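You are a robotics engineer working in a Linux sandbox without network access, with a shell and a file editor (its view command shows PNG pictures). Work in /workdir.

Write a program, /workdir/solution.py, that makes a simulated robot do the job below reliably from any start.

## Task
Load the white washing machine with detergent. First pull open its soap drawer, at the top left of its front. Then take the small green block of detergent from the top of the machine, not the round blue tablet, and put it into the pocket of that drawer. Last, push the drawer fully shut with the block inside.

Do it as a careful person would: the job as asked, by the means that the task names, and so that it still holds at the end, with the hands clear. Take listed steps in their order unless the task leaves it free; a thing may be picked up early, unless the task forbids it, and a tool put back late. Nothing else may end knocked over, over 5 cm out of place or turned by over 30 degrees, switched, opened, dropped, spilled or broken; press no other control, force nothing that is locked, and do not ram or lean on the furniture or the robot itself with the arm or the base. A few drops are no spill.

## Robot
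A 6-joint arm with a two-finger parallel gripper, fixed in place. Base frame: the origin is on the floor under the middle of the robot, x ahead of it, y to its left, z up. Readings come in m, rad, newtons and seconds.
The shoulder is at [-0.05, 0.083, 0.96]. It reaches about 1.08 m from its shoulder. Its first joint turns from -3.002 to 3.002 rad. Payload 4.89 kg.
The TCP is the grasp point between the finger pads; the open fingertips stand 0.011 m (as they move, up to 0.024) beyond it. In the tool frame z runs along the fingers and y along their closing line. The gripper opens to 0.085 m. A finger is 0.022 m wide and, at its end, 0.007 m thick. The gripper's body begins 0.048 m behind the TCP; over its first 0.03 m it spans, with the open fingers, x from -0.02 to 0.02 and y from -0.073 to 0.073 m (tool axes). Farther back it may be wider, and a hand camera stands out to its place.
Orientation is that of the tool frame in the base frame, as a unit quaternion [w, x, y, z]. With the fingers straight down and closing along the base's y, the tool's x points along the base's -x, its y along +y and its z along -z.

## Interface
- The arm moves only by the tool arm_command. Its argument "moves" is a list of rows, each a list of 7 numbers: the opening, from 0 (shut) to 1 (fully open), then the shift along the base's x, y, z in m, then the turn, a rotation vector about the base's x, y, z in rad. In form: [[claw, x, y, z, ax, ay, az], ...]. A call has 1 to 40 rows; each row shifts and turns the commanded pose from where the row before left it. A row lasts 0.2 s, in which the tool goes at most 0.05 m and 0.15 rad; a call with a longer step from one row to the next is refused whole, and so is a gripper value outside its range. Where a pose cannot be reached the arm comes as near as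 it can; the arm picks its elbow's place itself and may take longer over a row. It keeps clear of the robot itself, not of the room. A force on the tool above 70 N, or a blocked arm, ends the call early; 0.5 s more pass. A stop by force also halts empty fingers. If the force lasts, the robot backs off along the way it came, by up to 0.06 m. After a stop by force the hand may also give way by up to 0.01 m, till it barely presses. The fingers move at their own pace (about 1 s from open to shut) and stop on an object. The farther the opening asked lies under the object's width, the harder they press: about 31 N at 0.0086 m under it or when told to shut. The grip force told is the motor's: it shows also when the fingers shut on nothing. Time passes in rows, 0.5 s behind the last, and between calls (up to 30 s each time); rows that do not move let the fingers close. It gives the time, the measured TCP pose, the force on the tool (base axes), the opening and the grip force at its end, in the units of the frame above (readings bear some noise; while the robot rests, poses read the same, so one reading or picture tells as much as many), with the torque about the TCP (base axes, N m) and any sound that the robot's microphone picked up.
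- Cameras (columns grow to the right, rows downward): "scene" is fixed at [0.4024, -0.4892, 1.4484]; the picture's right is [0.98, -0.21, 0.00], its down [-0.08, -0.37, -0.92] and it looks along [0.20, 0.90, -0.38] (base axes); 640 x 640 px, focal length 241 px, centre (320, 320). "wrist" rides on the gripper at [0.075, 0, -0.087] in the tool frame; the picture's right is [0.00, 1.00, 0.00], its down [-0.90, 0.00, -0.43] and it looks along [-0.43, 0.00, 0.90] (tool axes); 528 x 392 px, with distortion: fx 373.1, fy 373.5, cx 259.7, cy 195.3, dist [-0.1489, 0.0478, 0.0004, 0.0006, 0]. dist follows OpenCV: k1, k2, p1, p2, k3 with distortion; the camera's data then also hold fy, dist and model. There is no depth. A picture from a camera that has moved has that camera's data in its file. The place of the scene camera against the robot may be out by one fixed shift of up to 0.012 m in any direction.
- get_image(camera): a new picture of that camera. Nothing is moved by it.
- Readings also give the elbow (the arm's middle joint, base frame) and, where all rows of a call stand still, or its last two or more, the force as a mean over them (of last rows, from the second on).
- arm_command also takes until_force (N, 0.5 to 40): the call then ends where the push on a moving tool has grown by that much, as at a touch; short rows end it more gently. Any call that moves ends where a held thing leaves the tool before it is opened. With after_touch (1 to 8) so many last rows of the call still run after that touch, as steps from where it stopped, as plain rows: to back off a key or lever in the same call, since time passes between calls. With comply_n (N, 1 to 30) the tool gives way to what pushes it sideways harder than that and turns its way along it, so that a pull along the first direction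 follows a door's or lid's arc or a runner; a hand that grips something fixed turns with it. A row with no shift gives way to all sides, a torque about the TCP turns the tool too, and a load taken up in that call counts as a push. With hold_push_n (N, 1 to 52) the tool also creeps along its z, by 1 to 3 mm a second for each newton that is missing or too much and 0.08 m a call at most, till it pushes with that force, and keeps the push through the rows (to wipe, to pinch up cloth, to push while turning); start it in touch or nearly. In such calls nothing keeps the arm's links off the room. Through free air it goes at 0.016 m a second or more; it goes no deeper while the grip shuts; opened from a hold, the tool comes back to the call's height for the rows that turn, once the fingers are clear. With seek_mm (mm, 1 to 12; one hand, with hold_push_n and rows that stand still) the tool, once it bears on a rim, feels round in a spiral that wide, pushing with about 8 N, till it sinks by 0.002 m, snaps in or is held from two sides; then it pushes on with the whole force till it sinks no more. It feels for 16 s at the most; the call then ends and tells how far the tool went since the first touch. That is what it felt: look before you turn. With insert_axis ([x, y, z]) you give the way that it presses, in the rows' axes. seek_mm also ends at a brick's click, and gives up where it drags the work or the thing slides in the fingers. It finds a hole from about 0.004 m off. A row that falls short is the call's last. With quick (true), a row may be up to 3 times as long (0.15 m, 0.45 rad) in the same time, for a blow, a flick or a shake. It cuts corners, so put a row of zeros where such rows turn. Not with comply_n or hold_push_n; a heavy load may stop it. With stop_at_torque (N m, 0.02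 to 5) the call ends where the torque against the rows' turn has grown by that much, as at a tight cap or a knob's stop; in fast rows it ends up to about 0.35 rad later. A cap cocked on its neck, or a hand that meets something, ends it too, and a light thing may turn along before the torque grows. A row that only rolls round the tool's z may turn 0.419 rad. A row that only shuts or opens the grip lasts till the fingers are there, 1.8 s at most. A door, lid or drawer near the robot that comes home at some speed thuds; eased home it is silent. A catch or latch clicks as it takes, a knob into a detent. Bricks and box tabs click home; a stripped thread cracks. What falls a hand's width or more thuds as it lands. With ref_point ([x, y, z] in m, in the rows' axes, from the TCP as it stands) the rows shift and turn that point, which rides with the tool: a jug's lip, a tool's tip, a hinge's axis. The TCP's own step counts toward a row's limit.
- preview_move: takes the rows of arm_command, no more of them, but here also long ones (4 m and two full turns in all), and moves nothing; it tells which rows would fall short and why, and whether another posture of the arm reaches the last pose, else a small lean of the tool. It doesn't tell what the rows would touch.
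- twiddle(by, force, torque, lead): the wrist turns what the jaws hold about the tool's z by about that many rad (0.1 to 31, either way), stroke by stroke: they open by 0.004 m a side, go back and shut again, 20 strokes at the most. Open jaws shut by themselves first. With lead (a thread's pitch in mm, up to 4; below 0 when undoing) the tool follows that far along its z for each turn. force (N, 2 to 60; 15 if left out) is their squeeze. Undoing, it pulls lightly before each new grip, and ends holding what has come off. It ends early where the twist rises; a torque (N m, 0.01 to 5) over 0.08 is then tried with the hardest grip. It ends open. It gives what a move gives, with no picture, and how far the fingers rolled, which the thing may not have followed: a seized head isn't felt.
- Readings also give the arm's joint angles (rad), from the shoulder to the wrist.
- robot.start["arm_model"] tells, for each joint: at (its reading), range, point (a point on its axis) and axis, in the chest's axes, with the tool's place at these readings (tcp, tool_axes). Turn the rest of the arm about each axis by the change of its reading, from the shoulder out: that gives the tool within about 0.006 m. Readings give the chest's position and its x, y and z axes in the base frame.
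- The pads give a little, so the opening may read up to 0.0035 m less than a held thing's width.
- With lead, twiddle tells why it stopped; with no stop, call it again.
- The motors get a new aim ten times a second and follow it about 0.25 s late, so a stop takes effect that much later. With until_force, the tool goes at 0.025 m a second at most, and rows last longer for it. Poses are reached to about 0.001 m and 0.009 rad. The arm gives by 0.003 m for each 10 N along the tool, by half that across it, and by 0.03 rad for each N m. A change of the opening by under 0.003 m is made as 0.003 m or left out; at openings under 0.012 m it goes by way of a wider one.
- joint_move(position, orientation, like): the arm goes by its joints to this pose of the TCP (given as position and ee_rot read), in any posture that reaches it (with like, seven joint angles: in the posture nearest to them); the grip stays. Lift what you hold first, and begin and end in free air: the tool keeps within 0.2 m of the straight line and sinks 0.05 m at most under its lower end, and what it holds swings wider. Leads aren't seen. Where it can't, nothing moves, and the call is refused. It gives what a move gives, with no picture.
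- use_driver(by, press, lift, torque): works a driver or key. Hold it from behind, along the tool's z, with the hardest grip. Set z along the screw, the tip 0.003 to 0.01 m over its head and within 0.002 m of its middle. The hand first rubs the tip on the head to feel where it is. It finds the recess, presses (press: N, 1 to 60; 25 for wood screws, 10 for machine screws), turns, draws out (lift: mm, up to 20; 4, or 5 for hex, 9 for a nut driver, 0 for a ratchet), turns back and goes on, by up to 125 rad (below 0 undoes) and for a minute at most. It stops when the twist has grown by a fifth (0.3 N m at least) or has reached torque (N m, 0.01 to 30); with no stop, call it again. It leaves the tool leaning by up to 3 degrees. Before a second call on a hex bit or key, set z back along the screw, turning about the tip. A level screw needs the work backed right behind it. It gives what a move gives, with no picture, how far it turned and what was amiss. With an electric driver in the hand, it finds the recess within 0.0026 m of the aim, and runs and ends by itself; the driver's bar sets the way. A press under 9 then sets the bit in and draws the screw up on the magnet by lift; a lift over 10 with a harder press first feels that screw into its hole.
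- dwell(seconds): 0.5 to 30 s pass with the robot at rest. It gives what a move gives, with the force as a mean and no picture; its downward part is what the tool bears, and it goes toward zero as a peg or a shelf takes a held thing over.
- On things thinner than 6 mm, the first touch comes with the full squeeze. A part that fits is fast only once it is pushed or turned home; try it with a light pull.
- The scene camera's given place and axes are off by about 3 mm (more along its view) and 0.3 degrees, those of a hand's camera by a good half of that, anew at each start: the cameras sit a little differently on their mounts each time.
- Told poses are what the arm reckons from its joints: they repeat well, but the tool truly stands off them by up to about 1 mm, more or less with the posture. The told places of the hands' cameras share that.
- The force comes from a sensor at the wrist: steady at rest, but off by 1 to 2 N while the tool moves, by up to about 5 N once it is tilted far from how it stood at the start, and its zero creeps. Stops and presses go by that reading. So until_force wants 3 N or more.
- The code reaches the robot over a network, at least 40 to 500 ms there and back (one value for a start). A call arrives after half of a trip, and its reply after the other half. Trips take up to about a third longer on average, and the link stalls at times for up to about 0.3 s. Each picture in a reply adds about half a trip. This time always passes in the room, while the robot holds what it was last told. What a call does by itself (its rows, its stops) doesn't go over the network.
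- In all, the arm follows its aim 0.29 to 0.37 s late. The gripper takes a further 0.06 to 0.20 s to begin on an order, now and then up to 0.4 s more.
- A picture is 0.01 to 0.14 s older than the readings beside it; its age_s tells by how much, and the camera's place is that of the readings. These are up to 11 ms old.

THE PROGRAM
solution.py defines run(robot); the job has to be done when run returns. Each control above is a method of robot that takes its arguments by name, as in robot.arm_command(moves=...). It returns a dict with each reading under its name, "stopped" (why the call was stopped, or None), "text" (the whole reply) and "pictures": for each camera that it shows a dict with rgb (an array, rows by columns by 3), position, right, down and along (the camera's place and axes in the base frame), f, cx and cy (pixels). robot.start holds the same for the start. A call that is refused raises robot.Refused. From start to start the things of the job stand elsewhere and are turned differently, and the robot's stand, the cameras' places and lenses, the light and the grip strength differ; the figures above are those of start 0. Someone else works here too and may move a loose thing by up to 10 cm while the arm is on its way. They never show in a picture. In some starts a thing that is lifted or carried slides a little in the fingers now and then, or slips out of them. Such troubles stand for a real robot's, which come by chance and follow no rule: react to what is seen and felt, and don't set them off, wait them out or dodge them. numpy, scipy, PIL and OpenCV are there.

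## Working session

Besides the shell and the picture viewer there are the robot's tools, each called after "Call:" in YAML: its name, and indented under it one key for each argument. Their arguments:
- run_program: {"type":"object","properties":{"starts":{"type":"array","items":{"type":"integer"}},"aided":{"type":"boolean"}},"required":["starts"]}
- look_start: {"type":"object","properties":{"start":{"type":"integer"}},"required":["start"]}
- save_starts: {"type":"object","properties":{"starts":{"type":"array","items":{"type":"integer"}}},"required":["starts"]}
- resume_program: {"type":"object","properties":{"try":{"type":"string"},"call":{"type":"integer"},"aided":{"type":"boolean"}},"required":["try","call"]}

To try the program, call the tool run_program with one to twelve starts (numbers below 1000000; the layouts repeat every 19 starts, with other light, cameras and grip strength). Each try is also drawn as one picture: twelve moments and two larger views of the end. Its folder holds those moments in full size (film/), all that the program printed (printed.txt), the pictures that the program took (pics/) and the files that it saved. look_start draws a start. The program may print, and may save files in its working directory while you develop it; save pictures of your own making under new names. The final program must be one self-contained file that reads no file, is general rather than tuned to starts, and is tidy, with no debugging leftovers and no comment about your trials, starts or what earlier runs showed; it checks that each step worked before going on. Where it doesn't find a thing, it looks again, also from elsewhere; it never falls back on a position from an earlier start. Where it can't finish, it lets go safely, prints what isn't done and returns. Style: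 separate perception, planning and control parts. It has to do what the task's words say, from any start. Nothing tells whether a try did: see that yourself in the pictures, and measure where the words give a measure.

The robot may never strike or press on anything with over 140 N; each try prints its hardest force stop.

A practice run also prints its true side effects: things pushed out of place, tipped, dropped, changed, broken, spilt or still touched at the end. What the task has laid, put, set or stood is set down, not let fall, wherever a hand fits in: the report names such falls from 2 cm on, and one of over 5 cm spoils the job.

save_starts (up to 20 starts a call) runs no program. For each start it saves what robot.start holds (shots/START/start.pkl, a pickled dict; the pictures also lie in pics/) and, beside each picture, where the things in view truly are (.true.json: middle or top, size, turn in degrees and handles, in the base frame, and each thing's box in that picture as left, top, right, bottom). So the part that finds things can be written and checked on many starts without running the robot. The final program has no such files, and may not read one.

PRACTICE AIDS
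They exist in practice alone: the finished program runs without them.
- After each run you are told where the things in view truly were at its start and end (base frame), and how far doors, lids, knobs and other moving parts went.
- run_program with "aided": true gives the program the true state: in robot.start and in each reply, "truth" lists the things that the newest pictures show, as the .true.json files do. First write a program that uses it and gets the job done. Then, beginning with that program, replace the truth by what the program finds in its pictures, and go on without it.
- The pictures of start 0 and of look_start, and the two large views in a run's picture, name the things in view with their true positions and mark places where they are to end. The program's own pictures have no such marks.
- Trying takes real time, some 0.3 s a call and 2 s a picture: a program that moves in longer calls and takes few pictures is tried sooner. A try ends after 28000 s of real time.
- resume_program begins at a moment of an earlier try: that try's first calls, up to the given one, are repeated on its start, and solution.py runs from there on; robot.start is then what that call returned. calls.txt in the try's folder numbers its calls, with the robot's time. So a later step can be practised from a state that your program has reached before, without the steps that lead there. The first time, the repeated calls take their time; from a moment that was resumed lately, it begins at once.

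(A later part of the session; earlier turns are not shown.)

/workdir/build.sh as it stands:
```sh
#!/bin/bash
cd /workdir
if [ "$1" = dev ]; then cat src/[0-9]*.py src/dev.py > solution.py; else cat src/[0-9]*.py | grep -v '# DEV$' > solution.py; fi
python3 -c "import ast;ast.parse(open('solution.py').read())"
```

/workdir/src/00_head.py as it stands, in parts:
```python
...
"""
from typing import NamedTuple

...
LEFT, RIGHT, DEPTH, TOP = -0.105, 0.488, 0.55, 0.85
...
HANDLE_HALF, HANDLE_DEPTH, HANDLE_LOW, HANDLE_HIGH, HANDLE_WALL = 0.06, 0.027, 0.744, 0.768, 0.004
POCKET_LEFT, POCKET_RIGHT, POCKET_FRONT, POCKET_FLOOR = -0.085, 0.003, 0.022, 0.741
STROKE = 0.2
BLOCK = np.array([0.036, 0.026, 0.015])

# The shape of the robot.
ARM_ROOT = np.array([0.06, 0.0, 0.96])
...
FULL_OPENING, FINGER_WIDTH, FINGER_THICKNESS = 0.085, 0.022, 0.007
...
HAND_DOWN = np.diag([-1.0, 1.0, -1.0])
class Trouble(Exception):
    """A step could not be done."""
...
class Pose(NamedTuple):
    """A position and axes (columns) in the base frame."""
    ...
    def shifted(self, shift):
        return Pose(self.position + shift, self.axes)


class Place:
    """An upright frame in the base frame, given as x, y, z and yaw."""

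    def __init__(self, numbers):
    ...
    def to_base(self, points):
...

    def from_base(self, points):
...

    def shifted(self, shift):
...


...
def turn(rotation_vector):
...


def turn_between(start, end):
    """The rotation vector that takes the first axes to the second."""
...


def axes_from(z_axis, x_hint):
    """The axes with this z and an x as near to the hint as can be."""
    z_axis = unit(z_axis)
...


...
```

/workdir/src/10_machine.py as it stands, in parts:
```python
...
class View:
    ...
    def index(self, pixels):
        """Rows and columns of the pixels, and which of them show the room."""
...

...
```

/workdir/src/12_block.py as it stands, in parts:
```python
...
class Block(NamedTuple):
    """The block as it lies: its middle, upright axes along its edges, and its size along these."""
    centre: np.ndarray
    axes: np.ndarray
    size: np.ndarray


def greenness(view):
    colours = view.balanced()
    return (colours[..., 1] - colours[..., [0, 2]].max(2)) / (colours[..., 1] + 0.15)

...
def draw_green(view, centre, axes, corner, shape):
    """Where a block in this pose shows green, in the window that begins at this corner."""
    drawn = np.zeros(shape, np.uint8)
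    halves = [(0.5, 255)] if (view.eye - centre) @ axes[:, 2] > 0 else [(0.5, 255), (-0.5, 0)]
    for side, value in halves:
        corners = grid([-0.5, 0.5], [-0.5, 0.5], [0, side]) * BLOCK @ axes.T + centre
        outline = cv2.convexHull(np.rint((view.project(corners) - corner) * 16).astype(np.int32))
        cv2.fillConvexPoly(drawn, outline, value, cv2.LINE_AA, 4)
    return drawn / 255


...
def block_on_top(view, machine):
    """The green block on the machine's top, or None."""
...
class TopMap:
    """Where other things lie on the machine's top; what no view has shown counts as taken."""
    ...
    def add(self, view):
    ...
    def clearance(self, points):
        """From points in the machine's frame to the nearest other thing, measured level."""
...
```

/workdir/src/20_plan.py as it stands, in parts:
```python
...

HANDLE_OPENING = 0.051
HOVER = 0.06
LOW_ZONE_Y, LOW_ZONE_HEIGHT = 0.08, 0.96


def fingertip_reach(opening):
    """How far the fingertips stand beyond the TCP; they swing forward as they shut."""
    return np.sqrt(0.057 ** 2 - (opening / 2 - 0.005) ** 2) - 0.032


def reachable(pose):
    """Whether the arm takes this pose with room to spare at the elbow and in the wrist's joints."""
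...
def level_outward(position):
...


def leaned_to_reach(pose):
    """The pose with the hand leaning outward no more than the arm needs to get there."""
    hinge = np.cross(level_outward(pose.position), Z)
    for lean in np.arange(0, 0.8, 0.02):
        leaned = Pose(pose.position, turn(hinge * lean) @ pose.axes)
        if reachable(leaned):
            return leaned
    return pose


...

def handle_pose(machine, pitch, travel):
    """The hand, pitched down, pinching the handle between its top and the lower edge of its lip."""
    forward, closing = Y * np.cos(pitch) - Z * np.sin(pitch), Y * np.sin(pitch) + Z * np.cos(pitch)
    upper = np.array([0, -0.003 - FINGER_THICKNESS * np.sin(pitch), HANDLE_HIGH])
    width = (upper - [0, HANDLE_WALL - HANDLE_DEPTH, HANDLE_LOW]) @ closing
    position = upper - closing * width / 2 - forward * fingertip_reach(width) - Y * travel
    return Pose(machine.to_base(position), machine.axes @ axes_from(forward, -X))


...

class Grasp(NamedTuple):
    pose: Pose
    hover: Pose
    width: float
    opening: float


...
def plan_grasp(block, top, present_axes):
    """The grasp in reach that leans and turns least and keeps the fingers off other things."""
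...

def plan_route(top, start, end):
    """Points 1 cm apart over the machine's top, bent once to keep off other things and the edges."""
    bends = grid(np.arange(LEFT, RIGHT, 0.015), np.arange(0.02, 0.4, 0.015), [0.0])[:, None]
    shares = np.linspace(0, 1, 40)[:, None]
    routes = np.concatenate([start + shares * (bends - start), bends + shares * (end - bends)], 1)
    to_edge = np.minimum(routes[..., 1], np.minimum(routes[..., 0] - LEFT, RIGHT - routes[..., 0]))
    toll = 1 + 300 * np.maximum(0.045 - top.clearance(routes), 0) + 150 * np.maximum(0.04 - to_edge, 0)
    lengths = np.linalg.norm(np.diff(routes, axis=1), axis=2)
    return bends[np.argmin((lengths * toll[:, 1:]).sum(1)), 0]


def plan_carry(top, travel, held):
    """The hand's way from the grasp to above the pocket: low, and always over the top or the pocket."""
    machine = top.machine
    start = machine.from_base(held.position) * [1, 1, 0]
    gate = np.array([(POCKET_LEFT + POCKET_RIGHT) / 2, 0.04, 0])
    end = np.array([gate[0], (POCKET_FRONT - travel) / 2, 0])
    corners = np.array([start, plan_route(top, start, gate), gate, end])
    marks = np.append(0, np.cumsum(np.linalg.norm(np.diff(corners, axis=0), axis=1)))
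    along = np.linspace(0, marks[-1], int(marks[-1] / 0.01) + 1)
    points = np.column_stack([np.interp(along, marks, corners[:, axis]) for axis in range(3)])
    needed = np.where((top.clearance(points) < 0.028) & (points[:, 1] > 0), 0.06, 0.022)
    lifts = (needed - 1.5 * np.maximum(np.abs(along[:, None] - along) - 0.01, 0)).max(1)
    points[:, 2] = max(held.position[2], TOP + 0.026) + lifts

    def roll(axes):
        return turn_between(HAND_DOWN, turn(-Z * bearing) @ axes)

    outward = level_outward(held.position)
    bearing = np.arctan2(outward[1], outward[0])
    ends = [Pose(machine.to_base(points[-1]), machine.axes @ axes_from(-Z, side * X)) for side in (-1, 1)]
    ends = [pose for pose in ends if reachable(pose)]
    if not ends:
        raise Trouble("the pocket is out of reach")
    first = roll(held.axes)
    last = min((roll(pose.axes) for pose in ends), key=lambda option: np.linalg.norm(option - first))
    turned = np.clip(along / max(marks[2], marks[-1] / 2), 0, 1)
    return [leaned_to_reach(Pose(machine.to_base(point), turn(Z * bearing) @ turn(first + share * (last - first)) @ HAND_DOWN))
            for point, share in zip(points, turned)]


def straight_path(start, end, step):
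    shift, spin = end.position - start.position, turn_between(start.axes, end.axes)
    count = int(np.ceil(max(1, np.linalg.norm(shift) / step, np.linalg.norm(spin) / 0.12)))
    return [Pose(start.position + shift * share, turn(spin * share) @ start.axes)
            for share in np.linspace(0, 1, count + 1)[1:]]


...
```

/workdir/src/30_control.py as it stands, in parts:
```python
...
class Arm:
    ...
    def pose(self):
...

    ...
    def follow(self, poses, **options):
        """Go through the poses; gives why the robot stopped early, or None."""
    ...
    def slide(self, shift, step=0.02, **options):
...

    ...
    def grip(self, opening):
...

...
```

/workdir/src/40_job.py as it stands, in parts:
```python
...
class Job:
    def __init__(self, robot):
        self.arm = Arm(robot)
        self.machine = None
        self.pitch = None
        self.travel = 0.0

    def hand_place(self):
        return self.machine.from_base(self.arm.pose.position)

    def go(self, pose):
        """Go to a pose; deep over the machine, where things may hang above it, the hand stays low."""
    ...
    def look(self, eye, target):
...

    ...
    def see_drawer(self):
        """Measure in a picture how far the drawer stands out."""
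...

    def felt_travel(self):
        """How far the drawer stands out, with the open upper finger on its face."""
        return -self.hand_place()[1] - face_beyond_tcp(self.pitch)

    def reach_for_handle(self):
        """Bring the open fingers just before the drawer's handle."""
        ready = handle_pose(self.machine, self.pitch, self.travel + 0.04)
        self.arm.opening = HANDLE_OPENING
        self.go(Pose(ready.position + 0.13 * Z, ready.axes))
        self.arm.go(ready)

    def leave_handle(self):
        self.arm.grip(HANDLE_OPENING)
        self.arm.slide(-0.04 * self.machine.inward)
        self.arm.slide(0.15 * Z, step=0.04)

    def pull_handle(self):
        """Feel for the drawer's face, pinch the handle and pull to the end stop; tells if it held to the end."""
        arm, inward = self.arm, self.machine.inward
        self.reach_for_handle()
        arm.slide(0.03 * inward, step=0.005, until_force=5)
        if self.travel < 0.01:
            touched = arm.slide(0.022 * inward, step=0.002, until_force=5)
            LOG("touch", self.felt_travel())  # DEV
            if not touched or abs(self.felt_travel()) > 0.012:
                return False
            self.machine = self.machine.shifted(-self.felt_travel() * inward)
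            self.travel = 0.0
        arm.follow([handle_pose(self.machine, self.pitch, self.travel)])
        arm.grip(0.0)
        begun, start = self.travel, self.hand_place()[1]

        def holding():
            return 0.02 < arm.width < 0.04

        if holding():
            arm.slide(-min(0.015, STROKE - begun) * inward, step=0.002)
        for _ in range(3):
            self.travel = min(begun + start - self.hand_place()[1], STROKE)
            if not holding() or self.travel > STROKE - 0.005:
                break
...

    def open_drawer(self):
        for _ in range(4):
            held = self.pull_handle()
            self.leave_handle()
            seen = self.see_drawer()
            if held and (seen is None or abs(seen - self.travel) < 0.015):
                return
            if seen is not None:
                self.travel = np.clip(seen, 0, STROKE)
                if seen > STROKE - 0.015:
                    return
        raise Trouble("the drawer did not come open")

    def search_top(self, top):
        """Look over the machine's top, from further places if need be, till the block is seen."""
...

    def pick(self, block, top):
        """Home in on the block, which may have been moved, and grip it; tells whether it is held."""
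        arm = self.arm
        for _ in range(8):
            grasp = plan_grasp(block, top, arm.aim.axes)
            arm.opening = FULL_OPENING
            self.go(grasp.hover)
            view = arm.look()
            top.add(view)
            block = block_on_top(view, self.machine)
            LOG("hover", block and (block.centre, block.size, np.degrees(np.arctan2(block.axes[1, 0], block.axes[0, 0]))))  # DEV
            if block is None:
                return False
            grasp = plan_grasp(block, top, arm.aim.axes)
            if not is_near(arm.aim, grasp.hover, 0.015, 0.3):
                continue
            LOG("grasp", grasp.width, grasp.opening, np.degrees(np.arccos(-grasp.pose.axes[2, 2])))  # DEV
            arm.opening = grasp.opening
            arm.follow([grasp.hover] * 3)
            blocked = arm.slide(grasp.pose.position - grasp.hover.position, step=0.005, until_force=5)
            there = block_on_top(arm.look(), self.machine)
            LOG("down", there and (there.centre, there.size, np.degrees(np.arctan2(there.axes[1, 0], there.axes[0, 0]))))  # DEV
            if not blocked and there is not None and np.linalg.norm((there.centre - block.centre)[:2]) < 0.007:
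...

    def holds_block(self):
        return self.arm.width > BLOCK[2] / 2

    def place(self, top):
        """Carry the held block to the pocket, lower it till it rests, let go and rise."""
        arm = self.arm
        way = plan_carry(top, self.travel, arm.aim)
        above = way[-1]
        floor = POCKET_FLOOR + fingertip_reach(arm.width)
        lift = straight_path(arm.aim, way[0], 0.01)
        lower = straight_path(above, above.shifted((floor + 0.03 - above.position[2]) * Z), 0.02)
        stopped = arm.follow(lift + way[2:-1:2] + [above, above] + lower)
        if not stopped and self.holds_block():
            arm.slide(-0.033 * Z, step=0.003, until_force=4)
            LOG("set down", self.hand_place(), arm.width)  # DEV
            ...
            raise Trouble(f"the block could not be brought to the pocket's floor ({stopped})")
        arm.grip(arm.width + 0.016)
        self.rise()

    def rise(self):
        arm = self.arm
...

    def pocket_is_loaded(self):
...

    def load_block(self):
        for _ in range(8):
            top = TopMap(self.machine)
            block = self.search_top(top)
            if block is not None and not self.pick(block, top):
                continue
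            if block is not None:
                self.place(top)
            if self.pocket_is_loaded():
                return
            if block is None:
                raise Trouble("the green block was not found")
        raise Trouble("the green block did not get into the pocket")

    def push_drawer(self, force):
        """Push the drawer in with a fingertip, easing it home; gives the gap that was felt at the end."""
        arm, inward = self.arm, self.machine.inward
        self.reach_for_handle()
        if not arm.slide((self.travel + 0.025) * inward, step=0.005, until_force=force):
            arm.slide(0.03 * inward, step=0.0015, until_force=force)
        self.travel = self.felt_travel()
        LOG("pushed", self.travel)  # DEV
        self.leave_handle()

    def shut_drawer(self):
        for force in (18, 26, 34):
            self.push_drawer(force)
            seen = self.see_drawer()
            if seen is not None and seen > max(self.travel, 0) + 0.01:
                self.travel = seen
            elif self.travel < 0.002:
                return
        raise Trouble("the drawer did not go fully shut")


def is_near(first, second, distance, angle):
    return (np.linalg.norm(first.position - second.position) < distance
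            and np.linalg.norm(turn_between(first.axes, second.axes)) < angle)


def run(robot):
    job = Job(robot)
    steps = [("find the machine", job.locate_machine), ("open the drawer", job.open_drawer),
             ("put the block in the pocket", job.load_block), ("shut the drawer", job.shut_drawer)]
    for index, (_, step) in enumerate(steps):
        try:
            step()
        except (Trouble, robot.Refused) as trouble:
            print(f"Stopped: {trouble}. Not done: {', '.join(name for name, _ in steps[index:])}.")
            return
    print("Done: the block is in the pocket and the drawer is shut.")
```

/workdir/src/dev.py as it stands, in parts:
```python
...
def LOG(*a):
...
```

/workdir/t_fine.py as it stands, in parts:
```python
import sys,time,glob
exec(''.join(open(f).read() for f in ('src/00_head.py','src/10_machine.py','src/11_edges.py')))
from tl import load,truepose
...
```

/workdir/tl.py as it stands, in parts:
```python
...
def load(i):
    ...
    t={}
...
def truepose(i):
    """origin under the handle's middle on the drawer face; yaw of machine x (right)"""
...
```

```bash
cd /workdir && cat tl.py && python3 - <<'E'
import json,glob
for i in (0,5,11,30):
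    f=glob.glob(f'shots/{i}/pics/*scene*.true.json')[0]
    print(i, open(f).read()[:1500].replace('\n','').replace('  ',''))
E
cat runs/006_start0/log.txt 2>/dev/null | grep -v '^   \.' | head -40; ls runs
```

```text
import pickle,json,numpy as np
def load(i):
    s=pickle.load(open(f'/workdir/shots/{i}/start.pkl','rb'))
    t={}
    for c in ('scene','wrist'):
        for x in json.load(open(f'/workdir/shots/{i}/pics/000_{c}.true.json'))['things']: t[x['name']]=x
    return s,t
def truepose(i):
    """origin under the handle's middle on the drawer face; yaw of machine x (right)"""
    s,t=load(i%19)
    d=t['washing machine soap drawer'];h=np.array(d['handles'][0]);n=-np.sign(d['axis'])/2**.5;r=np.cross(n,[0,0,1.])
    bx=round((-h@r-0.02)/.05)*.05+.02; by=round((-h@n+0.0023)/.05)*.05-.0023
    o=-bx*r-by*n+0.025*n
    return o,r,n
0 {"time_s": 0.0, "things": [{"name": "washing machine soap drawer", "centre": [0.489, 0.794, 0.77], "handles": [[0.412, 0.723, 0.751]], "moves": "slides", "axis": [-0.71, -0.71, 0.0], "now": 0.0, "shut_open": [0.0, 0.2], "box": [267, 338, 296, 362]}, {"name": "laundry tablet", "centre": [0.48, 0.793, 0.857], "size": [0.036, 0.026, 0.015], "yaw": -14.0, "tilt": 0, "foot_top_z": [0.85, 0.865]}, {"name": "washing machine program dial", "centre": [0.552, 0.601, 0.776], "handles": [[0.551, 0.6, 0.776]], "moves": "turns", "axis": [0.71, 0.71, 0.0], "pivot": [0.559, 0.609, 0.776], "now": 0.0, "shut_open": [0.0, 315.0], "box": [301, 355, 310, 365]}]}
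5 {"time_s": 0.0, "things": [{"name": "washing machine soap drawer", "centre": [0.454, 0.829, 0.77], "handles": [[0.376, 0.758, 0.751]], "moves": "slides", "axis": [-0.71, -0.71, 0.0], "now": 0.0, "shut_open": [0.0, 0.2], "box": [347, 436, 386, 469]}, {"name": "laundry tablet", "centre": [0.663, 0.644, 0.857], "size": [0.036, 0.026, 0.015], "yaw": 140.0, "tilt": 0, "foot_top_z": [0.85, 0.865], "box": [426, 443, 435, 450]}]}
11 {"time_s": 0.0, "things": [{"name": "washing machine soap drawer", "centre": [0.454, 0.829, 0.77], "handles": [[0.376, 0.758, 0.751]], "moves": "slides", "axis": [-0.71, -0.71, 0.0], "now": 0.0, "shut_open": [0.0, 0.2], "box": [297, 409, 327, 441]}, {"name": "laundry tablet", "centre": [0.543, 0.769, 0.857], "size": [0.036, 0.026, 0.015], "yaw": -161.0, "tilt": 0, "foot_top_z": [0.85, 0.865], "box": [335, 408, 343, 413]}]}
30 {"time_s": 0.0, "things": [{"name": "washing machine soap drawer", "centre": [0.454, 0.829, 0.77], "handles": [[0.376, 0.758, 0.751]], "moves": "slides", "axis": [-0.71, -0.71, 0.0], "now": 0.0, "shut_open": [0.0, 0.2], "box": [379, 389, 410, 425]}, {"name": "laundry tablet", "centre": [0.543, 0.769, 0.857], "size": [0.036, 0.026, 0.015], "yaw": -161.0, "tilt": 0, "foot_top_z": [0.85, 0.865], "box": [420, 395, 429, 400]}, {"name": "washing machine program dial", "centre": [0.517, 0.637, 0.776], "handles": [[0.515, 0.635, 0.776]], "moves": "turns", "axis": [0.71, 0.71, 0.0], "pivot": [0.524, 0.644, 0.776], "now": 0.0, "shut_open": [0.0, 315.0], "box": [414, 420, 425, 433]}]}
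front [0.4225 0.725  0.     5.5411] [0.429  0.7411 0.     5.503 ] 0.8880866425992779
near [0.4288 0.7418 0.     5.5015] 0.8810679611650486
   ! 22.2 ['stopped in row 9: the force on the tool changed by as much as was asked; the commanded pose now lies on the ro']
touch 0.0002916046854786816
pulled 0.2 0.0276
seen travel 0.19950000000000018
survey (array([0.4796, 0.7989, 0.863 ]), array([0.036, 0.015, 0.026]), np.float64(-12.293194179556938))
hover (array([0.4809, 0.7959, 0.8575]), array([0.036, 0.026, 0.015]), np.float64(166.7256931989666))
grasp 0.036 0.06 4.999999999999919
down (array([0.4812, 0.7972, 0.8575]), array([0.036, 0.026, 0.015]), np.float64(166.91506109446374))
grip 0.036
   ! 76.0 ['stopped in row 12: the force on the tool changed by as much as was asked; the commanded pose now lies on the r']
set down [-0.0416 -0.0892  0.7679] 0.036
   ! 109.8 ['heard: click']
pushed -0.010404160057721781
seen travel -0.0009999999999999905
003_start0
004_start4
005_start1
005_start14
005_start16
005_start18
005_start3
005_start8
006_start0
006_start1
006_start18
```

```bash
cd /workdir && cp -r src src_v1 && python3 - <<'E'
import re
def sub(path, old, new):
    s=open(path).read()
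    assert s.count(old)==1, (path, old, s.count(old))
    open(path,'w').write(s.replace(old,new))

# ---- head
sub('src/00_head.py', "BLOCK = np.array([0.036, 0.026, 0.015])\n", "BLOCK = np.array([0.036, 0.026, 0.015])\nGREEN_OUTLINE = BLOCK - [0.002, 0.002, 0]\n")
sub('src/00_head.py', "        return Pose(self.position + shift, self.axes)\n",
"""        return Pose(self.position + shift, self.axes)

    def is_near(self, other, distance, angle):
        return (np.linalg.norm(self.position - other.position) < distance
                and np.linalg.norm(turn_between(self.axes, other.axes)) < angle)
""")
sub('src/12_block.py', "[0, side]) * BLOCK @ axes.T", "[0, side]) * GREEN_OUTLINE @ axes.T")

# ---- plan
s=open('src/20_plan.py').read()
a=s.index('def handle_pose'); b=s.index('class Grasp')
s=s[:a]+'''def pitched_axes(pitch):
    """In the machine's frame, the axes of a hand that points inward and down, one finger above the other."""
    return axes_from(Y * np.cos(pitch) - Z * np.sin(pitch), -X)


def pinch_pose(machine, pitch, travel):
    """The hand pinching the handle between its top and the lower edge of its lip."""
    axes = pitched_axes(pitch)
    _, upward, forward = axes.T
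    upper = np.array([0, -0.003 - FINGER_THICKNESS * np.sin(pitch), HANDLE_HIGH])
    width = (upper - [0, HANDLE_WALL - HANDLE_DEPTH, HANDLE_LOW]) @ upward
    position = upper - upward * width / 2 - forward * fingertip_reach(width) - Y * travel
    return Pose(machine.to_base(position), machine.axes @ axes)


def push_pose(machine, pitch, travel):
    """The shut hand with its tip on the front of the handle."""
    axes = pitched_axes(pitch)
    _, upward, forward = axes.T
    contact = np.array([0, -HANDLE_DEPTH - travel, HANDLE_HIGH - 0.009])
    position = contact - upward * FINGER_THICKNESS - forward * fingertip_reach(0)
    return Pose(machine.to_base(position), machine.axes @ axes)


def choose_pitch(machine):
    """The flattest hand, which holds the handle best, that the arm keeps over the drawer's whole stroke."""
    for pitch in np.radians([15, 18, 21, 25, 30, 35]):
        poses = [pinch_pose(machine, pitch, travel) for travel in (-0.01, STROKE / 2)]
        if all(map(reachable, poses + [push_pose(machine, pitch, STROKE + STAND_OFF)])):
            return pitch
    raise Trouble("the drawer's handle is out of reach")


'''+s[b:]
s=s.replace("HANDLE_OPENING = 0.051\nHOVER = 0.06\n","HANDLE_OPENING = 0.051\nSTAND_OFF = 0.015\nHOVER = 0.06\n")
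open('src/20_plan.py','w').write(s)
sub('src/20_plan.py','''def plan_route(top, start, end):
    """Points 1 cm apart over the machine's top, bent once to keep off other things and the edges."""''',
'''def plan_bend(top, start, end):
    """The point at which a way over the machine's top should bend to keep off other things and the edges."""''')
sub('src/20_plan.py','plan_route(top, start, gate)','plan_bend(top, start, gate)')
E
python3 - <<'E'
import numpy as np, importlib.util, sys
sys.path.insert(0,'/workdir')
src=''.join(open(f'/workdir/src/{n}').read() for n in ('00_head.py','10_machine.py','11_edges.py','12_block.py','20_plan.py'))
exec(src)
from tl import *
print(pitched_axes(0.26))
for i in range(38):
    s,t=load(i)
    o,r,n=truepose(i)
    m=Place([o[0],o[1],0,np.arctan2(r[1],r[0])])
    try: p=np.degrees(choose_pitch(m))
    except Trouble as e: p=e
    # margin at the pocket
    res=[]
    for side in (-1,1):
        mg=[]
        for z in (0.9,0.765):
            P=Pose(m.to_base([-0.041,-0.089,z]), m.axes@axes_from(-Z,side*X))
            d=0
            while reachable(P.shifted(level_outward(P.position)*d)) and d<0.3: d+=0.01
            mg.append(round(d,2))
        res.append(mg)
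    if i<19: print(i,m.from_base(ARM_ROOT).round(2),p,res, m.from_base(t['laundry tablet']['centre']).round(3) if 'laundry tablet' in t else None)
E
```

```text
[[-1.          0.          0.        ]
 [-0.          0.25708055  0.96638998]
 [ 0.          0.96638998 -0.25708055]]
0 [ 0.26 -0.78  0.96] 14.999999999999998 [[0.13, 0.15], [0.13, 0.15]] [-0.001  0.073  0.857]
1 [ 0.36 -0.83  0.96] 14.999999999999998 [[0.04, 0.06], [0.04, 0.06]] None
2 [ 0.26 -0.78  0.96] 14.999999999999998 [[0.13, 0.15], [0.13, 0.15]] [0.071 0.053 0.857]
3 [ 0.31 -0.73  0.96] 14.999999999999998 [[0.15, 0.17], [0.15, 0.17]] [-0.089  0.075  0.857]
4 [ 0.26 -0.78  0.96] 14.999999999999998 [[0.13, 0.15], [0.13, 0.15]] [0.229 0.086 0.857]
5 [ 0.31 -0.78  0.96] 14.999999999999998 [[0.11, 0.13], [0.11, 0.13]] [0.283 0.097 0.857]
6 [ 0.26 -0.78  0.96] 14.999999999999998 [[0.13, 0.15], [0.13, 0.15]] None
7 [ 0.36 -0.78  0.96] 14.999999999999998 [[0.09, 0.11], [0.09, 0.11]] [0.203 0.074 0.857]
8 [ 0.36 -0.73  0.96] 14.999999999999998 [[0.13, 0.15], [0.13, 0.15]] [0.007 0.041 0.857]
9 [ 0.36 -0.78  0.96] 14.999999999999998 [[0.09, 0.11], [0.09, 0.11]] [0.242 0.105 0.857]
10 [ 0.31 -0.78  0.96] 14.999999999999998 [[0.11, 0.13], [0.11, 0.13]] [0.213 0.042 0.857]
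11 [ 0.31 -0.78  0.96] 14.999999999999998 [[0.11, 0.13], [0.11, 0.13]] [0.11  0.1   0.857]
12 [ 0.31 -0.83  0.96] 14.999999999999998 [[0.07, 0.09], [0.07, 0.09]] [0.18  0.014 0.857]
13 [ 0.31 -0.83  0.96] 14.999999999999998 [[0.07, 0.09], [0.07, 0.09]] None
14 [ 0.26 -0.73  0.96] 14.999999999999998 [[0.18, 0.2], [0.18, 0.2]] [0.282 0.073 0.857]
15 [ 0.31 -0.78  0.96] 14.999999999999998 [[0.11, 0.13], [0.11, 0.13]] [0.124 0.066 0.857]
16 [ 0.26 -0.83  0.96] 14.999999999999998 [[0.09, 0.11], [0.09, 0.11]] [0.202 0.071 0.857]
17 [ 0.26 -0.78  0.96] 14.999999999999998 [[0.13, 0.15], [0.13, 0.15]] [0.239 0.067 0.857]
18 [ 0.48 -0.53  0.96] 14.999999999999998 [[0.21, 0.23], [0.21, 0.23]] [0.386 0.232 0.857]
```

```bash
cd /workdir && python3 - <<'E'
def sub(path, old, new):
    s=open(path).read()
    assert s.count(old)==1, (path, old, s.count(old))
    open(path,'w').write(s.replace(old,new))
sub('src/20_plan.py','STAND_OFF = 0.015','STAND_OFF = 0.025')
sub('src/20_plan.py','''def leaned_to_reach(pose):
    """The pose with the hand leaning outward no more than the arm needs to get there."""
    hinge = np.cross(level_outward(pose.position), Z)
    for lean in np.arange(0, 0.8, 0.02):''','''def leaned_to_reach(pose, most=0.8):
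    """The pose with the hand leaning outward no more than the arm needs to get there."""
    hinge = np.cross(level_outward(pose.position), Z)
    for lean in np.arange(0, most, 0.02):''')
s=open('src/20_plan.py').read()
a=s.index('def plan_carry'); b=s.index('def straight_path')
s=s[:a]+'''def carry_points(top, travel, start):
    """Points from the grasp to above the pocket, in the machine's frame: low, and over the top or the pocket."""
    gate = np.array([(POCKET_LEFT + POCKET_RIGHT) / 2, 0.04, 0])
    first, last = start * [1, 1, 0], np.array([gate[0], (POCKET_FRONT - travel) / 2, 0])
    corners = np.array([first, plan_bend(top, first, gate), gate, last])
    marks = np.append(0, np.cumsum(np.linalg.norm(np.diff(corners, axis=0), axis=1)))
    along = np.linspace(0, marks[-1], int(marks[-1] / 0.01) + 1)
    points = np.column_stack([np.interp(along, marks, corners[:, axis]) for axis in range(3)])
    needed = np.where((top.clearance(points) < 0.028) & (points[:, 1] > 0), 0.06, 0.022)
    lifts = (needed - 1.5 * np.maximum(np.abs(along[:, None] - along) - 0.01, 0)).max(1)
    points[:, 2] = max(start[2], TOP + 0.026) + lifts
    return points


def plan_carry(top, travel, held):
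    """The hand's way to above the pocket; it ends upright, closing along the pocket's length."""
    machine = top.machine
    points = machine.to_base(carry_points(top, travel, machine.from_base(held.position)))
    ends = [leaned_to_reach(Pose(points[-1], machine.axes @ axes_from(-Z, side * X)), 0.15) for side in (-1, 1)]
    ends = [pose for pose in ends if reachable(pose)]
    if not ends:
        raise Trouble("the pocket is out of reach")
    outward = level_outward(held.position)
    heading = turn(Z * np.arctan2(outward[1], outward[0]))
    first, *options = (turn_between(HAND_DOWN, heading.T @ pose.axes) for pose in [held] + ends)
    last = min(options, key=lambda option: np.linalg.norm(option - first))
    shares = np.clip(np.linspace(0, 1.3, len(points)), 0, 1)
    return [leaned_to_reach(Pose(point, heading @ turn(first + share * (last - first)) @ HAND_DOWN))
            for point, share in zip(points, shares)]


'''+s[b:]
open('src/20_plan.py','w').write(s)

s=open('src/40_job.py').read()
a=s.index('    def felt_travel'); b=s.index('    def open_drawer')
s=s[:a]+'''    def felt_travel(self):
        """How far the drawer stands out, with the shut fingers on its handle."""
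        return (push_pose(self.machine, self.pitch, 0).position - self.arm.pose.position) @ self.machine.inward

    def come_before_handle(self):
        ready = push_pose(self.machine, self.pitch, self.travel + STAND_OFF)
        self.arm.opening = 0.0
        self.go(ready.shifted(0.13 * Z))
        self.arm.go(ready)

    def leave_handle(self):
        self.arm.follow(straight_path(self.arm.aim, push_pose(self.machine, self.pitch, self.travel + STAND_OFF), 0.02))
        self.arm.slide(0.15 * Z, step=0.04)

    def feel_front(self):
        """Touch the shut drawer's handle and correct the machine's place by it; tells whether it was there."""
        inward = self.machine.inward
        touched = self.arm.slide((STAND_OFF + 0.012) * inward, step=0.003, until_force=4)
        gap = self.felt_travel()
        LOG("touch", gap)  # DEV
        self.arm.slide(-0.008 * inward)
        if not touched or abs(gap) > 0.012:
            return False
        self.machine, self.travel = self.machine.shifted(-gap * inward), 0.0
        return True

    def holds_handle(self):
        return 0.02 < self.arm.width < 0.04

    def pull_handle(self):
        """Pinch the handle and pull it to the end stop; tells whether it held to the end."""
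        arm, inward = self.arm, self.machine.inward
        arm.grip(HANDLE_OPENING)
        arm.follow(straight_path(arm.aim, pinch_pose(self.machine, self.pitch, self.travel), 0.005), until_force=8)
        arm.grip(0.0)
        shut_at = self.hand_place()[1] + self.travel
        if self.holds_handle():
            arm.slide(-min(0.015, STROKE - self.travel) * inward, step=0.002)
        for _ in range(3):
            self.travel = min(shut_at - self.hand_place()[1], STROKE)
            if not self.holds_handle() or self.travel > STROKE - 0.005:
                break
            arm.slide(-(STROKE + 0.002 - self.travel) * inward, step=0.005, until_force=8)
        LOG("pulled", self.travel, arm.width)  # DEV
        held = self.holds_handle() and self.travel > STROKE - 0.015
        arm.grip(HANDLE_OPENING)
        return held

'''+s[b:]
s=s.replace('''            held = self.pull_handle()
            self.leave_handle()
''','''            self.come_before_handle()
            held = (self.travel > 0.01 or self.feel_front()) and self.pull_handle()
            self.leave_handle()
''')
s=s.replace("if not is_near(arm.aim, grasp.hover, 0.015, 0.3):","if not arm.aim.is_near(grasp.hover, 0.015, 0.3):")
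a=s.index('    def push_drawer')
s=s[:a]+'''    def push_drawer(self, force):
        """Push the drawer in with the shut fingers, easing it home, and feel how far it still stands out."""
        arm, inward = self.arm, self.machine.inward
        if not arm.slide((self.travel + STAND_OFF - 0.015) * inward, step=0.005, until_force=force):
            arm.slide(0.03 * inward, step=0.0015, until_force=force)
        self.travel = self.felt_travel()
        LOG("pushed", self.travel)  # DEV

    def shut_drawer(self):
        for force in (18, 28, 38):
            self.come_before_handle()
            self.push_drawer(force)
            self.leave_handle()
            seen = self.see_drawer()
            if seen is not None and seen > max(self.travel, 0) + 0.01:
                self.travel = seen
            elif self.travel < 0.001:
                return
        raise Trouble("the drawer did not go fully shut")

    def let_go(self):
        """Set down whatever is held, open the hand and draw it back."""
        arm = self.arm
        if self.carrying and self.holds_block():
            arm.slide(-0.2 * Z, step=0.004, until_force=4)
        arm.grip(min(arm.width + 0.016, FULL_OPENING))
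        arm.slide(-HOVER * arm.aim.axes[:, 2], step=0.005, until_force=10)
        self.rise()


def run(robot):
    job = Job(robot)
    steps = [("find the machine", job.locate_machine), ("open the drawer", job.open_drawer),
             ("put the block in the pocket", job.load_block), ("shut the drawer", job.shut_drawer)]
    for index, (_, step) in enumerate(steps):
        try:
            step()
        except (Trouble, robot.Refused) as trouble:
            print(f"Stopped: {trouble}. Not done: {', '.join(name for name, _ in steps[index:])}.")
            with suppress(robot.Refused):
                job.let_go()
            return
    print("Done: the block is in the pocket and the drawer is shut.")
'''
s=s.replace("        self.travel = 0.0\n\n    def hand_place","        self.travel = 0.0\n        self.carrying = False\n\n    def hand_place")
s=s.replace('''        arm = self.arm
        way = plan_carry(top, self.travel, arm.aim)''','''        arm = self.arm
        self.carrying = True
        way = plan_carry(top, self.travel, arm.aim)''')
s=s.replace('''        arm.grip(arm.width + 0.016)
        self.rise()
''','''        arm.grip(arm.width + 0.016)
        self.carrying = False
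        self.rise()
''')
open('src/40_job.py','w').write(s)
sub('src/00_head.py','from typing import','from contextlib import suppress\nfrom typing import')
E
./build.sh dev && cat t_block.py
```

```text
import sys,time,glob
from solution import *
from tl import load,truepose
from geo import loadpic
from mont import mont
import kin
np.set_printoptions(precision=1,suppress=True,linewidth=200)
ims=[]
for i in (1,3,8,14,16,18):
    o,r,n=truepose(i);T=Place([*o,np.arctan2(r[1],r[0])])
    b=load(i)[1].get('laundry tablet') or load(i+19)[1]['laundry tablet']
    F=sorted(glob.glob(f'runs/005_start{i}/pics/*wrist.png'));V=[View(loadpic(f)).hide_hand() for f in F]
    print(i,'travel',[drawer_travel(V[k],T) for k in (1,2,4)],[block_in_pocket(V[4],T,.2)])
    top=TopMap(T)
    for k in (1,5):
        t=time.time();B=block_on_top(V[k],T);top.add(V[k])
        print('   ',B and ((B.centre-b['centre'])*1000,B.size*1000,round((np.degrees(np.arctan2(B.axes[1,0],B.axes[0,0]))-b['yaw']+90)%180-90)),f'{time.time()-t:.2f}s',np.percentile(greenness(V[k]),[99,99.5,99.9,100])*100)
    B=B or block_on_top(V[1],T)
    t=time.time();g=plan_grasp(B,top,HAND_DOWN);way=plan_carry(top,.2,g.pose)
    print('   grasp',g.width,g.opening,np.degrees(np.arccos(-g.pose.axes[2,2])),'way',len(way),all(map(reachable,way)),max(p.position[2] for p in way),f'{time.time()-t:.2f}s',np.degrees(choose_pitch(T)))
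    im=cv2.resize(np.clip(top.distance*4000,0,255).astype(np.uint8).T,None,fx=2,fy=2);im=np.dstack([im]*3)
    for p in way: cv2.circle(im,tuple(((T.from_base(p.position)[:2]-top.cells[0,0,:2])/.002).astype(int)),2,(255,0,0),-1)
    ims.append(im[::-1])
mont(ims,6,'m.png')
```

Call:
run_program:
  starts: [21,24,26,31]

```text
start 21: the program ran to its end; ended at 114 s after 41 calls; force stops 0; side effects: none; picture: runs/007_start21/film.png
truly, at the start (base frame, m): washing machine soap drawer middle [0.489, 0.794, 0.77], slid to 0.0 (shut 0.0, open 0.2); laundry tablet middle [0.517, 0.728, 0.857], turned -88.0 degrees; used blue cloth middle [0.784, 0.543, 0.865], its own corners [[0.816, 0.648, 0.851], [0.844, 0.577, 0.851], [0.821, 0.44, 0.851], [0.784, 0.586, 0.852]], 33% lying open; washing machine power button middle [0.667, 0.498, 0.76], slid to -0.0 (shut 0.0, open 0.002)
truly, at the end (base frame, m): washing machine soap drawer middle [0.489, 0.794, 0.77], slid to 0.0 (shut 0.0, open 0.2); washing machine program dial middle [0.552, 0.602, 0.776], turned to 0.0 degrees (shut 0.0, open 315.0)
truly, parts that move: washing machine soap drawer slides from 0 (shut) to 200 (open) mm: 0 at the start, 0 to 200 on the way, 0 at the end; washing machine power button slides from 0 (shut) to 2 (open) mm: -0 at the start, -0 to -0 on the way, -0 at the end; washing machine program dial turns from 0 (shut) to 315 (open) degrees: 0 at the start, 0 to 0 on the way, 0 at the end; washing machine door turns from 0 (shut) to 92 (open) degrees: 0 at the start, 0 to 0 on the way, 0 at the end; salt lid turns from 0 (shut) to 85 (open) degrees: -0 at the start, -0 to -0 on the way, -0 at the end; washing machine start button slides from 0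 (shut) to 2 (open) mm: -0 at the start, -0 to -0 on the way, -0 at the end
Done: the block is in the pocket and the drawer is shut.

start 24: the program ran to its end; ended at 127 s after 48 calls; force stops 0; side effects: none; picture: runs/007_start24/film.png
truly, at the start (base frame, m): washing machine soap drawer middle [0.454, 0.829, 0.77], slid to 0.0 (shut 0.0, open 0.2); laundry tablet middle [0.663, 0.644, 0.857], turned 140.0 degrees
truly, at the end (base frame, m): washing machine soap drawer middle [0.454, 0.829, 0.77], slid to 0.0 (shut 0.0, open 0.2); washing machine program dial middle [0.517, 0.637, 0.776], turned to 0.0 degrees (shut 0.0, open 315.0)
truly, parts that move: washing machine soap drawer slides from 0 (shut) to 200 (open) mm: 0 at the start, 0 to 200 on the way, 0 at the end; washing machine program dial turns from 0 (shut) to 315 (open) degrees: 0 at the start, 0 to 0 on the way, 0 at the end; washing machine power button slides from 0 (shut) to 2 (open) mm: -0 at the start, -0 to -0 on the way, -0 at the end; washing machine door turns from 0 (shut) to 92 (open) degrees: 0 at the start, 0 to 0 on the way, 0 at the end; salt lid turns from 0 (shut) to 85 (open) degrees: -0 at the start, -0 to -0 on the way, -0 at the end; washing machine start button slides from 0 (shut) to 2 (open) mm: -0 at the start, -0 to -0 on the way, -0 at the end; tumble dryer water tank slides from 0 (shut) to 200 (open) mm: 0 at the start, 0 to 0 on the way, 0 at the end; washing machine water valve turns from 0 (shut) to 90 (open) degrees: 90 at the start, 90 to 90 on the way, 90 at the end
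Done: the block is in the pocket and the drawer is shut.

start 26: the program ran to its end; ended at 111 s after 41 calls; force stops 0; side effects: none; picture: runs/007_start26/film.png
truly, at the start (base frame, m): washing machine soap drawer middle [0.418, 0.865, 0.77], slid to 0.0 (shut 0.0, open 0.2); laundry tablet middle [0.554, 0.72, 0.857], turned -121.0 degrees
truly, at the end (base frame, m): washing machine soap drawer middle [0.418, 0.865, 0.77], slid to 0.0 (shut 0.0, open 0.2); washing machine program dial middle [0.481, 0.672, 0.776], turned to 0.0 degrees (shut 0.0, open 315.0)
truly, parts that move: washing machine soap drawer slides from 0 (shut) to 200 (open) mm: 0 at the start, 0 to 200 on the way, 0 at the end; washing machine program dial turns from 0 (shut) to 315 (open) degrees: 0 at the start, 0 to 0 on the way, 0 at the end; washing machine power button slides from 0 (shut) to 2 (open) mm: -0 at the start, -0 to -0 on the way, -0 at the end; washing machine door turns from 0 (shut) to 92 (open) degrees: 0 at the start, 0 to 0 on the way, 0 at the end; salt lid turns from 0 (shut) to 85 (open) degrees: -0 at the start, -0 to -0 on the way, -0 at the end; washing machine start button slides from 0 (shut) to 2 (open) mm: -0 at the start, -0 to -0 on the way, -0 at the end; tumble dryer water tank slides from 0 (shut) to 200 (open) mm: 0 at the start, 0 to 0 on the way, 0 at the end
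Done: the block is in the pocket and the drawer is shut.

start 31: the program ran to its end; ended at 131 s after 56 calls; force stops 0; side effects: none; picture: runs/007_start31/film.png
truly, at the start (base frame, m): washing machine soap drawer middle [0.489, 0.865, 0.77], slid to 0.0 (shut 0.0, open 0.2); laundry tablet middle [0.567, 0.694, 0.857], turned 137.0 degrees
truly, at the end (base frame, m): washing machine soap drawer middle [0.489, 0.865, 0.77], slid to 0.0 (shut 0.0, open 0.2); washing machine program dial middle [0.552, 0.672, 0.776], turned to 0.0 degrees (shut 0.0, open 315.0)
truly, parts that move: washing machine soap drawer slides from 0 (shut) to 200 (open) mm: 0 at the start, 0 to 200 on the way, 0 at the end; washing machine program dial turns from 0 (shut) to 315 (open) degrees: 0 at the start, 0 to 0 on the way, 0 at the end; washing machine power button slides from 0 (shut) to 2 (open) mm: -0 at the start, -0 to -0 on the way, -0 at the end; water softener regen button slides from 0 (shut) to 4 (open) mm: -0 at the start, -0 to -0 on the way, -0 at the end; washing machine door turns from 0 (shut) to 92 (open) degrees: 0 at the start, 0 to 0 on the way, 0 at the end; salt lid turns from 0 (shut) to 85 (open) degrees: -0 at the start, -0 to -0 on the way, -0 at the end; washing machine start button slides from 0 (shut) to 2 (open) mm: -0 at the start, -0 to -0 on the way, -0 at the end
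Done: the block is in the pocket and the drawer is shut.
```

```bash
cd /workdir && cat > lg.sh <<'E'
#!/bin/bash
for d in "$@"; do echo "== $d"; grep -v '^   \.' $d/log.txt | grep -v 'changed by as much' | sed -e 's/array(//g; s/np.float64//g; s/[()]//g' | sed -E 's/([0-9]\.[0-9]{4})[0-9]+/\1/g' | grep -v -E '^(front|near)' | cut -c1-170; done
E
chmod +x lg.sh; ./lg.sh runs/007_*
```

```text
== runs/007_start21
touch -0.0020
pulled 0.2 0.0279
seen travel 0.2025
survey [0.5177, 0.7296, 0.8575], [0.036, 0.026, 0.015], 91.4499
hover [0.5167, 0.7304, 0.8575], [0.036, 0.026, 0.015], 92.0888
grasp 0.026 0.05 0.0
down [0.5167, 0.7305, 0.8575], [0.036, 0.026, 0.015], 91.6398
grip 0.026
set down [-0.0418 -0.0875  0.7673] 0.026
pushed 0.0001
seen travel 0.0045
== runs/007_start24
touch -0.0038
pulled 0.2 0.0282
seen travel 0.2035
survey [0.6651, 0.6429, 0.8575], [0.036, 0.026, 0.015], 138.1960
hover [0.6645, 0.6425, 0.8575], [0.036, 0.026, 0.015], 140.4783
hover [0.6639, 0.6412, 0.8575], [0.036, 0.026, 0.015], 139.2341
hover [0.6645, 0.643 , 0.8575], [0.036, 0.026, 0.015], 140.8387
hover [0.6635, 0.6415, 0.8575], [0.036, 0.026, 0.015], 140.1244
grasp 0.026 0.05 20.0000
down [0.6638, 0.6416, 0.8575], [0.036, 0.026, 0.015], 140.4243
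grip 0.0259
set down [-0.0408 -0.0889  0.777 ] 0.0259
pushed -0.0002
seen travel 0.0050
== runs/007_start26
touch -0.0039
pulled 0.2 0.0276
seen travel 0.2040
survey [0.5549, 0.7198, 0.8575], [0.036, 0.026, 0.015], 58.1554
hover [0.555 , 0.7198, 0.8575], [0.036, 0.026, 0.015], 58.7239
grasp 0.026 0.05 0.0
down [0.5557, 0.72  , 0.8575], [0.036, 0.026, 0.015], 59.3178
grip 0.0259
set down [-0.0412 -0.0873  0.7682] 0.0259
pushed -1.4084e-07
seen travel 0.0055
== runs/007_start31
touch -0.0040
pulled 0.2 0.0281
seen travel 0.2040
survey [0.568 , 0.6947, 0.8575], [0.036, 0.026, 0.015], 138.6036
hover [0.5671, 0.6946, 0.8575], [0.036, 0.026, 0.015], 137.0037
grasp 0.026 0.05 0.0
down [0.5672, 0.6943, 0.8575], [0.036, 0.026, 0.015], 137.3768
grip 0.0258
   ! 64.9 ['stopped in row 14: the held thing left the tool; the commanded pose is now the measured one']
survey [0.5139, 0.8089, 0.8575], [0.036, 0.026, 0.015], 98.9004
hover [0.515 , 0.8091, 0.8575], [0.036, 0.026, 0.015], 101.7816
grasp 0.026 0.05 15.0000
down [0.5151, 0.8091, 0.8575], [0.036, 0.026, 0.015], 101.0755
grip 0.0258
set down [-0.0415 -0.0887  0.7737] 0.0258
pushed -0.0003
seen travel 0.0060
```

```bash
cd /workdir && python3 - <<'E'
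import re,numpy as np,glob
from tl import truepose
for d in sorted(glob.glob('runs/007_*')):
    i=int(d.split('start')[1]); o,r,n=truepose(i)
    t=open(d+'/log.txt').read()
    near=np.array([float(x) for x in re.search(r'near \[(.*?)\]',t).group(1).split()])
    gap=float(re.search(r'touch (\S+)',t).group(1))
    print(i,'edge fit err x,y',((near[:3]-o)@r).round(4),((near[:3]-o)@n).round(4),'yaw',np.degrees((near[3]-np.arctan2(r[1],r[0])+np.pi)%(2*np.pi)-np.pi).round(2),'after touch',round((near[:3]-o)@n-gap,4))
E
grep -A12 '^touch' runs/007_start24/log.txt | cut -c1-110; grep -B6 -A3 'held thing' runs/007_start31/log.txt | cut -c1-110;  grep -B5  '^pushed' runs/007_start31/log.txt | cut -c1-140
```

```text
21 edge fit err x,y 0.0005 -0.0008 yaw 0.12 after touch 0.0013
24 edge fit err x,y 0.0032 -0.002 yaw 0.14 after touch 0.0018
26 edge fit err x,y 0.0013 -0.0025 yaw 0.06 after touch 0.0015
31 edge fit err x,y 0.0007 -0.0026 yaw 0.21 after touch 0.0015
touch -0.003805846674416132
   . 21.3 [0.3551, 0.7322, 0.7586] [-2.0, -1.3, 1.0] 0.0 [1.112, 1.253, 0.0, 1.538, 4.086, 1.883, 1.658]
   . 23.1 [0.3548, 0.7322, 0.7585] [-2.0, -1.0, 0.8] 0.0512 [1.112, 1.253, 0.0, 1.538, 4.086, 1.883, 1.658]
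   . 25.0 [0.3764, 0.7516, 0.7607] [-2.4, -1.2, 0.9] 0.0512 [1.094, 1.269, 0.0, 1.459, 4.025, 1.868, 1.655]
   . 26.5 [0.3759, 0.7511, 0.7596] [-2.6, -4.7, 0.9] 0.0285 [1.094, 1.272, 0.0, 1.459, 4.028, 1.868, 1.653]
   . 28.9 [0.3658, 0.7411, 0.7596] [0.1, -2.1, 1.0] 0.0282 [1.103, 1.267, 0.0, 1.496, 4.072, 1.876, 1.653]
   . 37.2 [0.2338, 0.6091, 0.7593] [1.0, 0.2, 0.4] 0.0282 [1.246, 1.197, 0.0, 1.946, 4.438, 2.014, 1.693]
pulled 0.2 0.0282
   . 38.5 [0.233, 0.6081, 0.7607] [-2.0, -1.0, 0.4] 0.0509 [1.246, 1.187, 0.0, 1.957, 4.424, 2.014, 1.698]
   . 39.9 [0.2021, 0.5775, 0.7583] [-2.2, -1.1, 0.9] 0.0509 [1.295, 1.196, 0.0, 2.035, 4.503, 2.061, 1.714]
   . 41.4 [0.202, 0.5776, 0.9085] [-2.1, -1.3, 1.0] 0.0509 [1.297, 0.778, 0.0, 2.203, 4.252, 2.061, 1.716]
   . 47.8 [0.216, 0.5916, 1.0066] [-0.2, -0.1, -0.3] 0.0851 [1.145, 0.187, 0.0, 1.861, 2.396, 1.702, 0.328]
seen travel 0.20350000000000018
   . 56.5 [0.5686, 0.6951, 0.9369] [-0.4, -0.2, -0.1] 0.0505 [0.785, 1.005, 0.0, 0.588, 1.595, 1.58, 1.532]
   . 59.9 [0.568, 0.6955, 0.8766] [-0.8, -0.3, 0.2] 0.0505 [0.785, 1.026, 0.0, 0.702, 1.73, 1.58, 1.532]
down (array([0.5672, 0.6943, 0.8575]), array([0.036, 0.026, 0.015]), np.float64(137.37680166372792))
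   . 61.6 [0.568, 0.6955, 0.8769] [-0.8, 0.0, 0.1] 0.0258 [0.785, 1.026, 0.0, 0.702, 1.73, 1.58, 1.532]
grip 0.0258
   . 64.9 [0.4573, 0.8457, 0.8988] [-0.7, -0.4, -0.1] 0.0 [0.983, 1.166, 0.0, 0.428, 1.773, 1.55, 1.752]
   ! 64.9 ['stopped in row 14: the held thing left the tool; the commanded pose is now the measured one']
   . 66.3 [0.4577, 0.8457, 0.8986] [-0.6, 0.2, 0.2] 0.016 [0.981, 1.166, 0.0, 0.428, 1.773, 1.548, 1.752]
   . 67.6 [0.4574, 0.8456, 0.9401] [-0.6, 0.4, -0.3] 0.016 [0.979, 1.091, 0.0, 0.492, 1.822, 1.536, 1.751]
   . 73.6 [0.3323, 0.7696, 0.9684] [-0.4, 0.1, 0.6] 0.0851 [1.061, 0.869, 0.0, 0.75, 1.573, 1.555, 0.269]
   . 110.5 [0.2364, 0.6156, 0.7569] [2.5, 0.8, 1.9] 0.0 [1.241, 1.197, 0.0, 1.93, 4.414, 2.004, 1.696]
   . 119.2 [0.3762, 0.7554, 0.7573] [1.8, -0.1, 2.6] 0.0 [1.096, 1.281, 0.0, 1.443, 4.021, 1.866, 1.655]
   . 120.4 [0.3831, 0.7619, 0.7574] [2.0, -0.5, 1.7] 0.0 [1.091, 1.288, 0.0, 1.414, 4.002, 1.861, 1.653]
   . 124.3 [0.3945, 0.7742, 0.7572] [0.6, -0.9, 2.1] 0.0 [1.084, 1.306, 0.0, 1.36, 3.964, 1.854, 1.651]
   ! 124.3 ['heard: click', 'stopped in row 17: the force on the tool changed by as much as was asked; the commanded pose now lies on the r'
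pushed -0.00035169363998033016
```

```bash
cd /workdir && python3 - <<'E'
def sub(path, old, new):
    s=open(path).read()
    assert s.count(old)==1, (path, old, s.count(old))
    open(path,'w').write(s.replace(old,new))
P='src/20_plan.py'
sub(P,"    return np.sqrt(0.057 ** 2 - (opening / 2 - 0.005) ** 2) - 0.032\n","    return min(np.sqrt(0.057 ** 2 - (opening / 2 - 0.005) ** 2) - 0.032, 0.024)\n")
sub(P,"    upper = np.array([0, -0.003 - FINGER_THICKNESS * np.sin(pitch), HANDLE_HIGH])\n","    upper = np.array([0, -0.003, HANDLE_HIGH])\n")
sub(P,'''    _, upward, forward = axes.T
    contact = np.array([0, -HANDLE_DEPTH - travel, HANDLE_HIGH - 0.009])
    position = contact - upward * FINGER_THICKNESS - forward * fingertip_reach(0)
    return Pose(machine.to_base(position), machine.axes @ axes)
''','''    tip = np.array([0, -HANDLE_DEPTH - travel, (HANDLE_LOW + HANDLE_HIGH) / 2])
    return Pose(machine.to_base(tip - axes[:, 2] * fingertip_reach(0)), machine.axes @ axes)
''')
s=open('src/40_job.py').read()
a=s.index('    def pick('); b=s.index('    def holds_block')
s=s[:a]+'''    def hover_over(self, block, top):
        """Follow the block, which may be moved, till it lies still under the hand; None if it is lost."""
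        for _ in range(4):
            self.arm.opening = FULL_OPENING
            self.go(plan_grasp(block, top, self.arm.aim.axes).hover)
            view = self.arm.look()
            top.add(view)
            expected, block = block, block_on_top(view, self.machine)
            LOG("hover", block and (block.centre, block.size, np.degrees(np.arctan2(block.axes[1, 0], block.axes[0, 0]))))  # DEV
            if block is None or block.lies_as(expected, 0.012):
                return block
        return None

    def pick(self, block, top):
        """Go down round the block and grip it if it is still there; tells whether it is held."""
        arm = self.arm
        grasp = plan_grasp(block, top, arm.aim.axes)
        LOG("grasp", grasp.width, grasp.opening, np.degrees(np.arccos(-grasp.pose.axes[2, 2])))  # DEV
        arm.opening = grasp.opening
        arm.go(grasp.hover)
        blocked = arm.slide(grasp.pose.position - grasp.hover.position, step=0.005, until_force=5)
        there = block_on_top(arm.look(), self.machine)
        LOG("down", there and (there.centre, there.size, np.degrees(np.arctan2(there.axes[1, 0], there.axes[0, 0]))))  # DEV
        if not blocked and there is not None and there.lies_as(block, 0.007):
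            arm.grip(0.0)
            LOG("grip", arm.width)  # DEV
            if abs(arm.width - grasp.width) < 0.005:
                return True
            arm.grip(grasp.opening)
        arm.follow(straight_path(arm.aim, grasp.hover, 0.02))
        return False

'''+s[b:]
a=s.index('    def load_block('); b=s.index('    def push_drawer')
s=s[:a]+'''    def load_block(self):
        for _ in range(10):
            top = TopMap(self.machine)
            seen = self.search_top(top)
            if seen is not None:
                block = self.hover_over(seen, top)
                if block is None or not self.pick(block, top):
                    continue
                self.place(top)
            if self.pocket_is_loaded():
                return
            if seen is None:
                raise Trouble("the green block was not found")
        raise Trouble("the green block did not get into the pocket")

'''+s[b:]
open('src/40_job.py','w').write(s)
sub('src/00_head.py','''
    def is_near(self, other, distance, angle):
        return (np.linalg.norm(self.position - other.position) < distance
                and np.linalg.norm(turn_between(self.axes, other.axes)) < angle)
''','')
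sub('src/12_block.py','''    size: np.ndarray

''','''    size: np.ndarray

    def lies_at(self, other, tolerance):
        return np.linalg.norm((self.centre - other.centre)[:2]) < tolerance

''')
s=open('src/40_job.py').read().replace('lies_as','lies_at');open('src/40_job.py','w').write(s)
E
./build.sh dev
```

```text
(no output)
```

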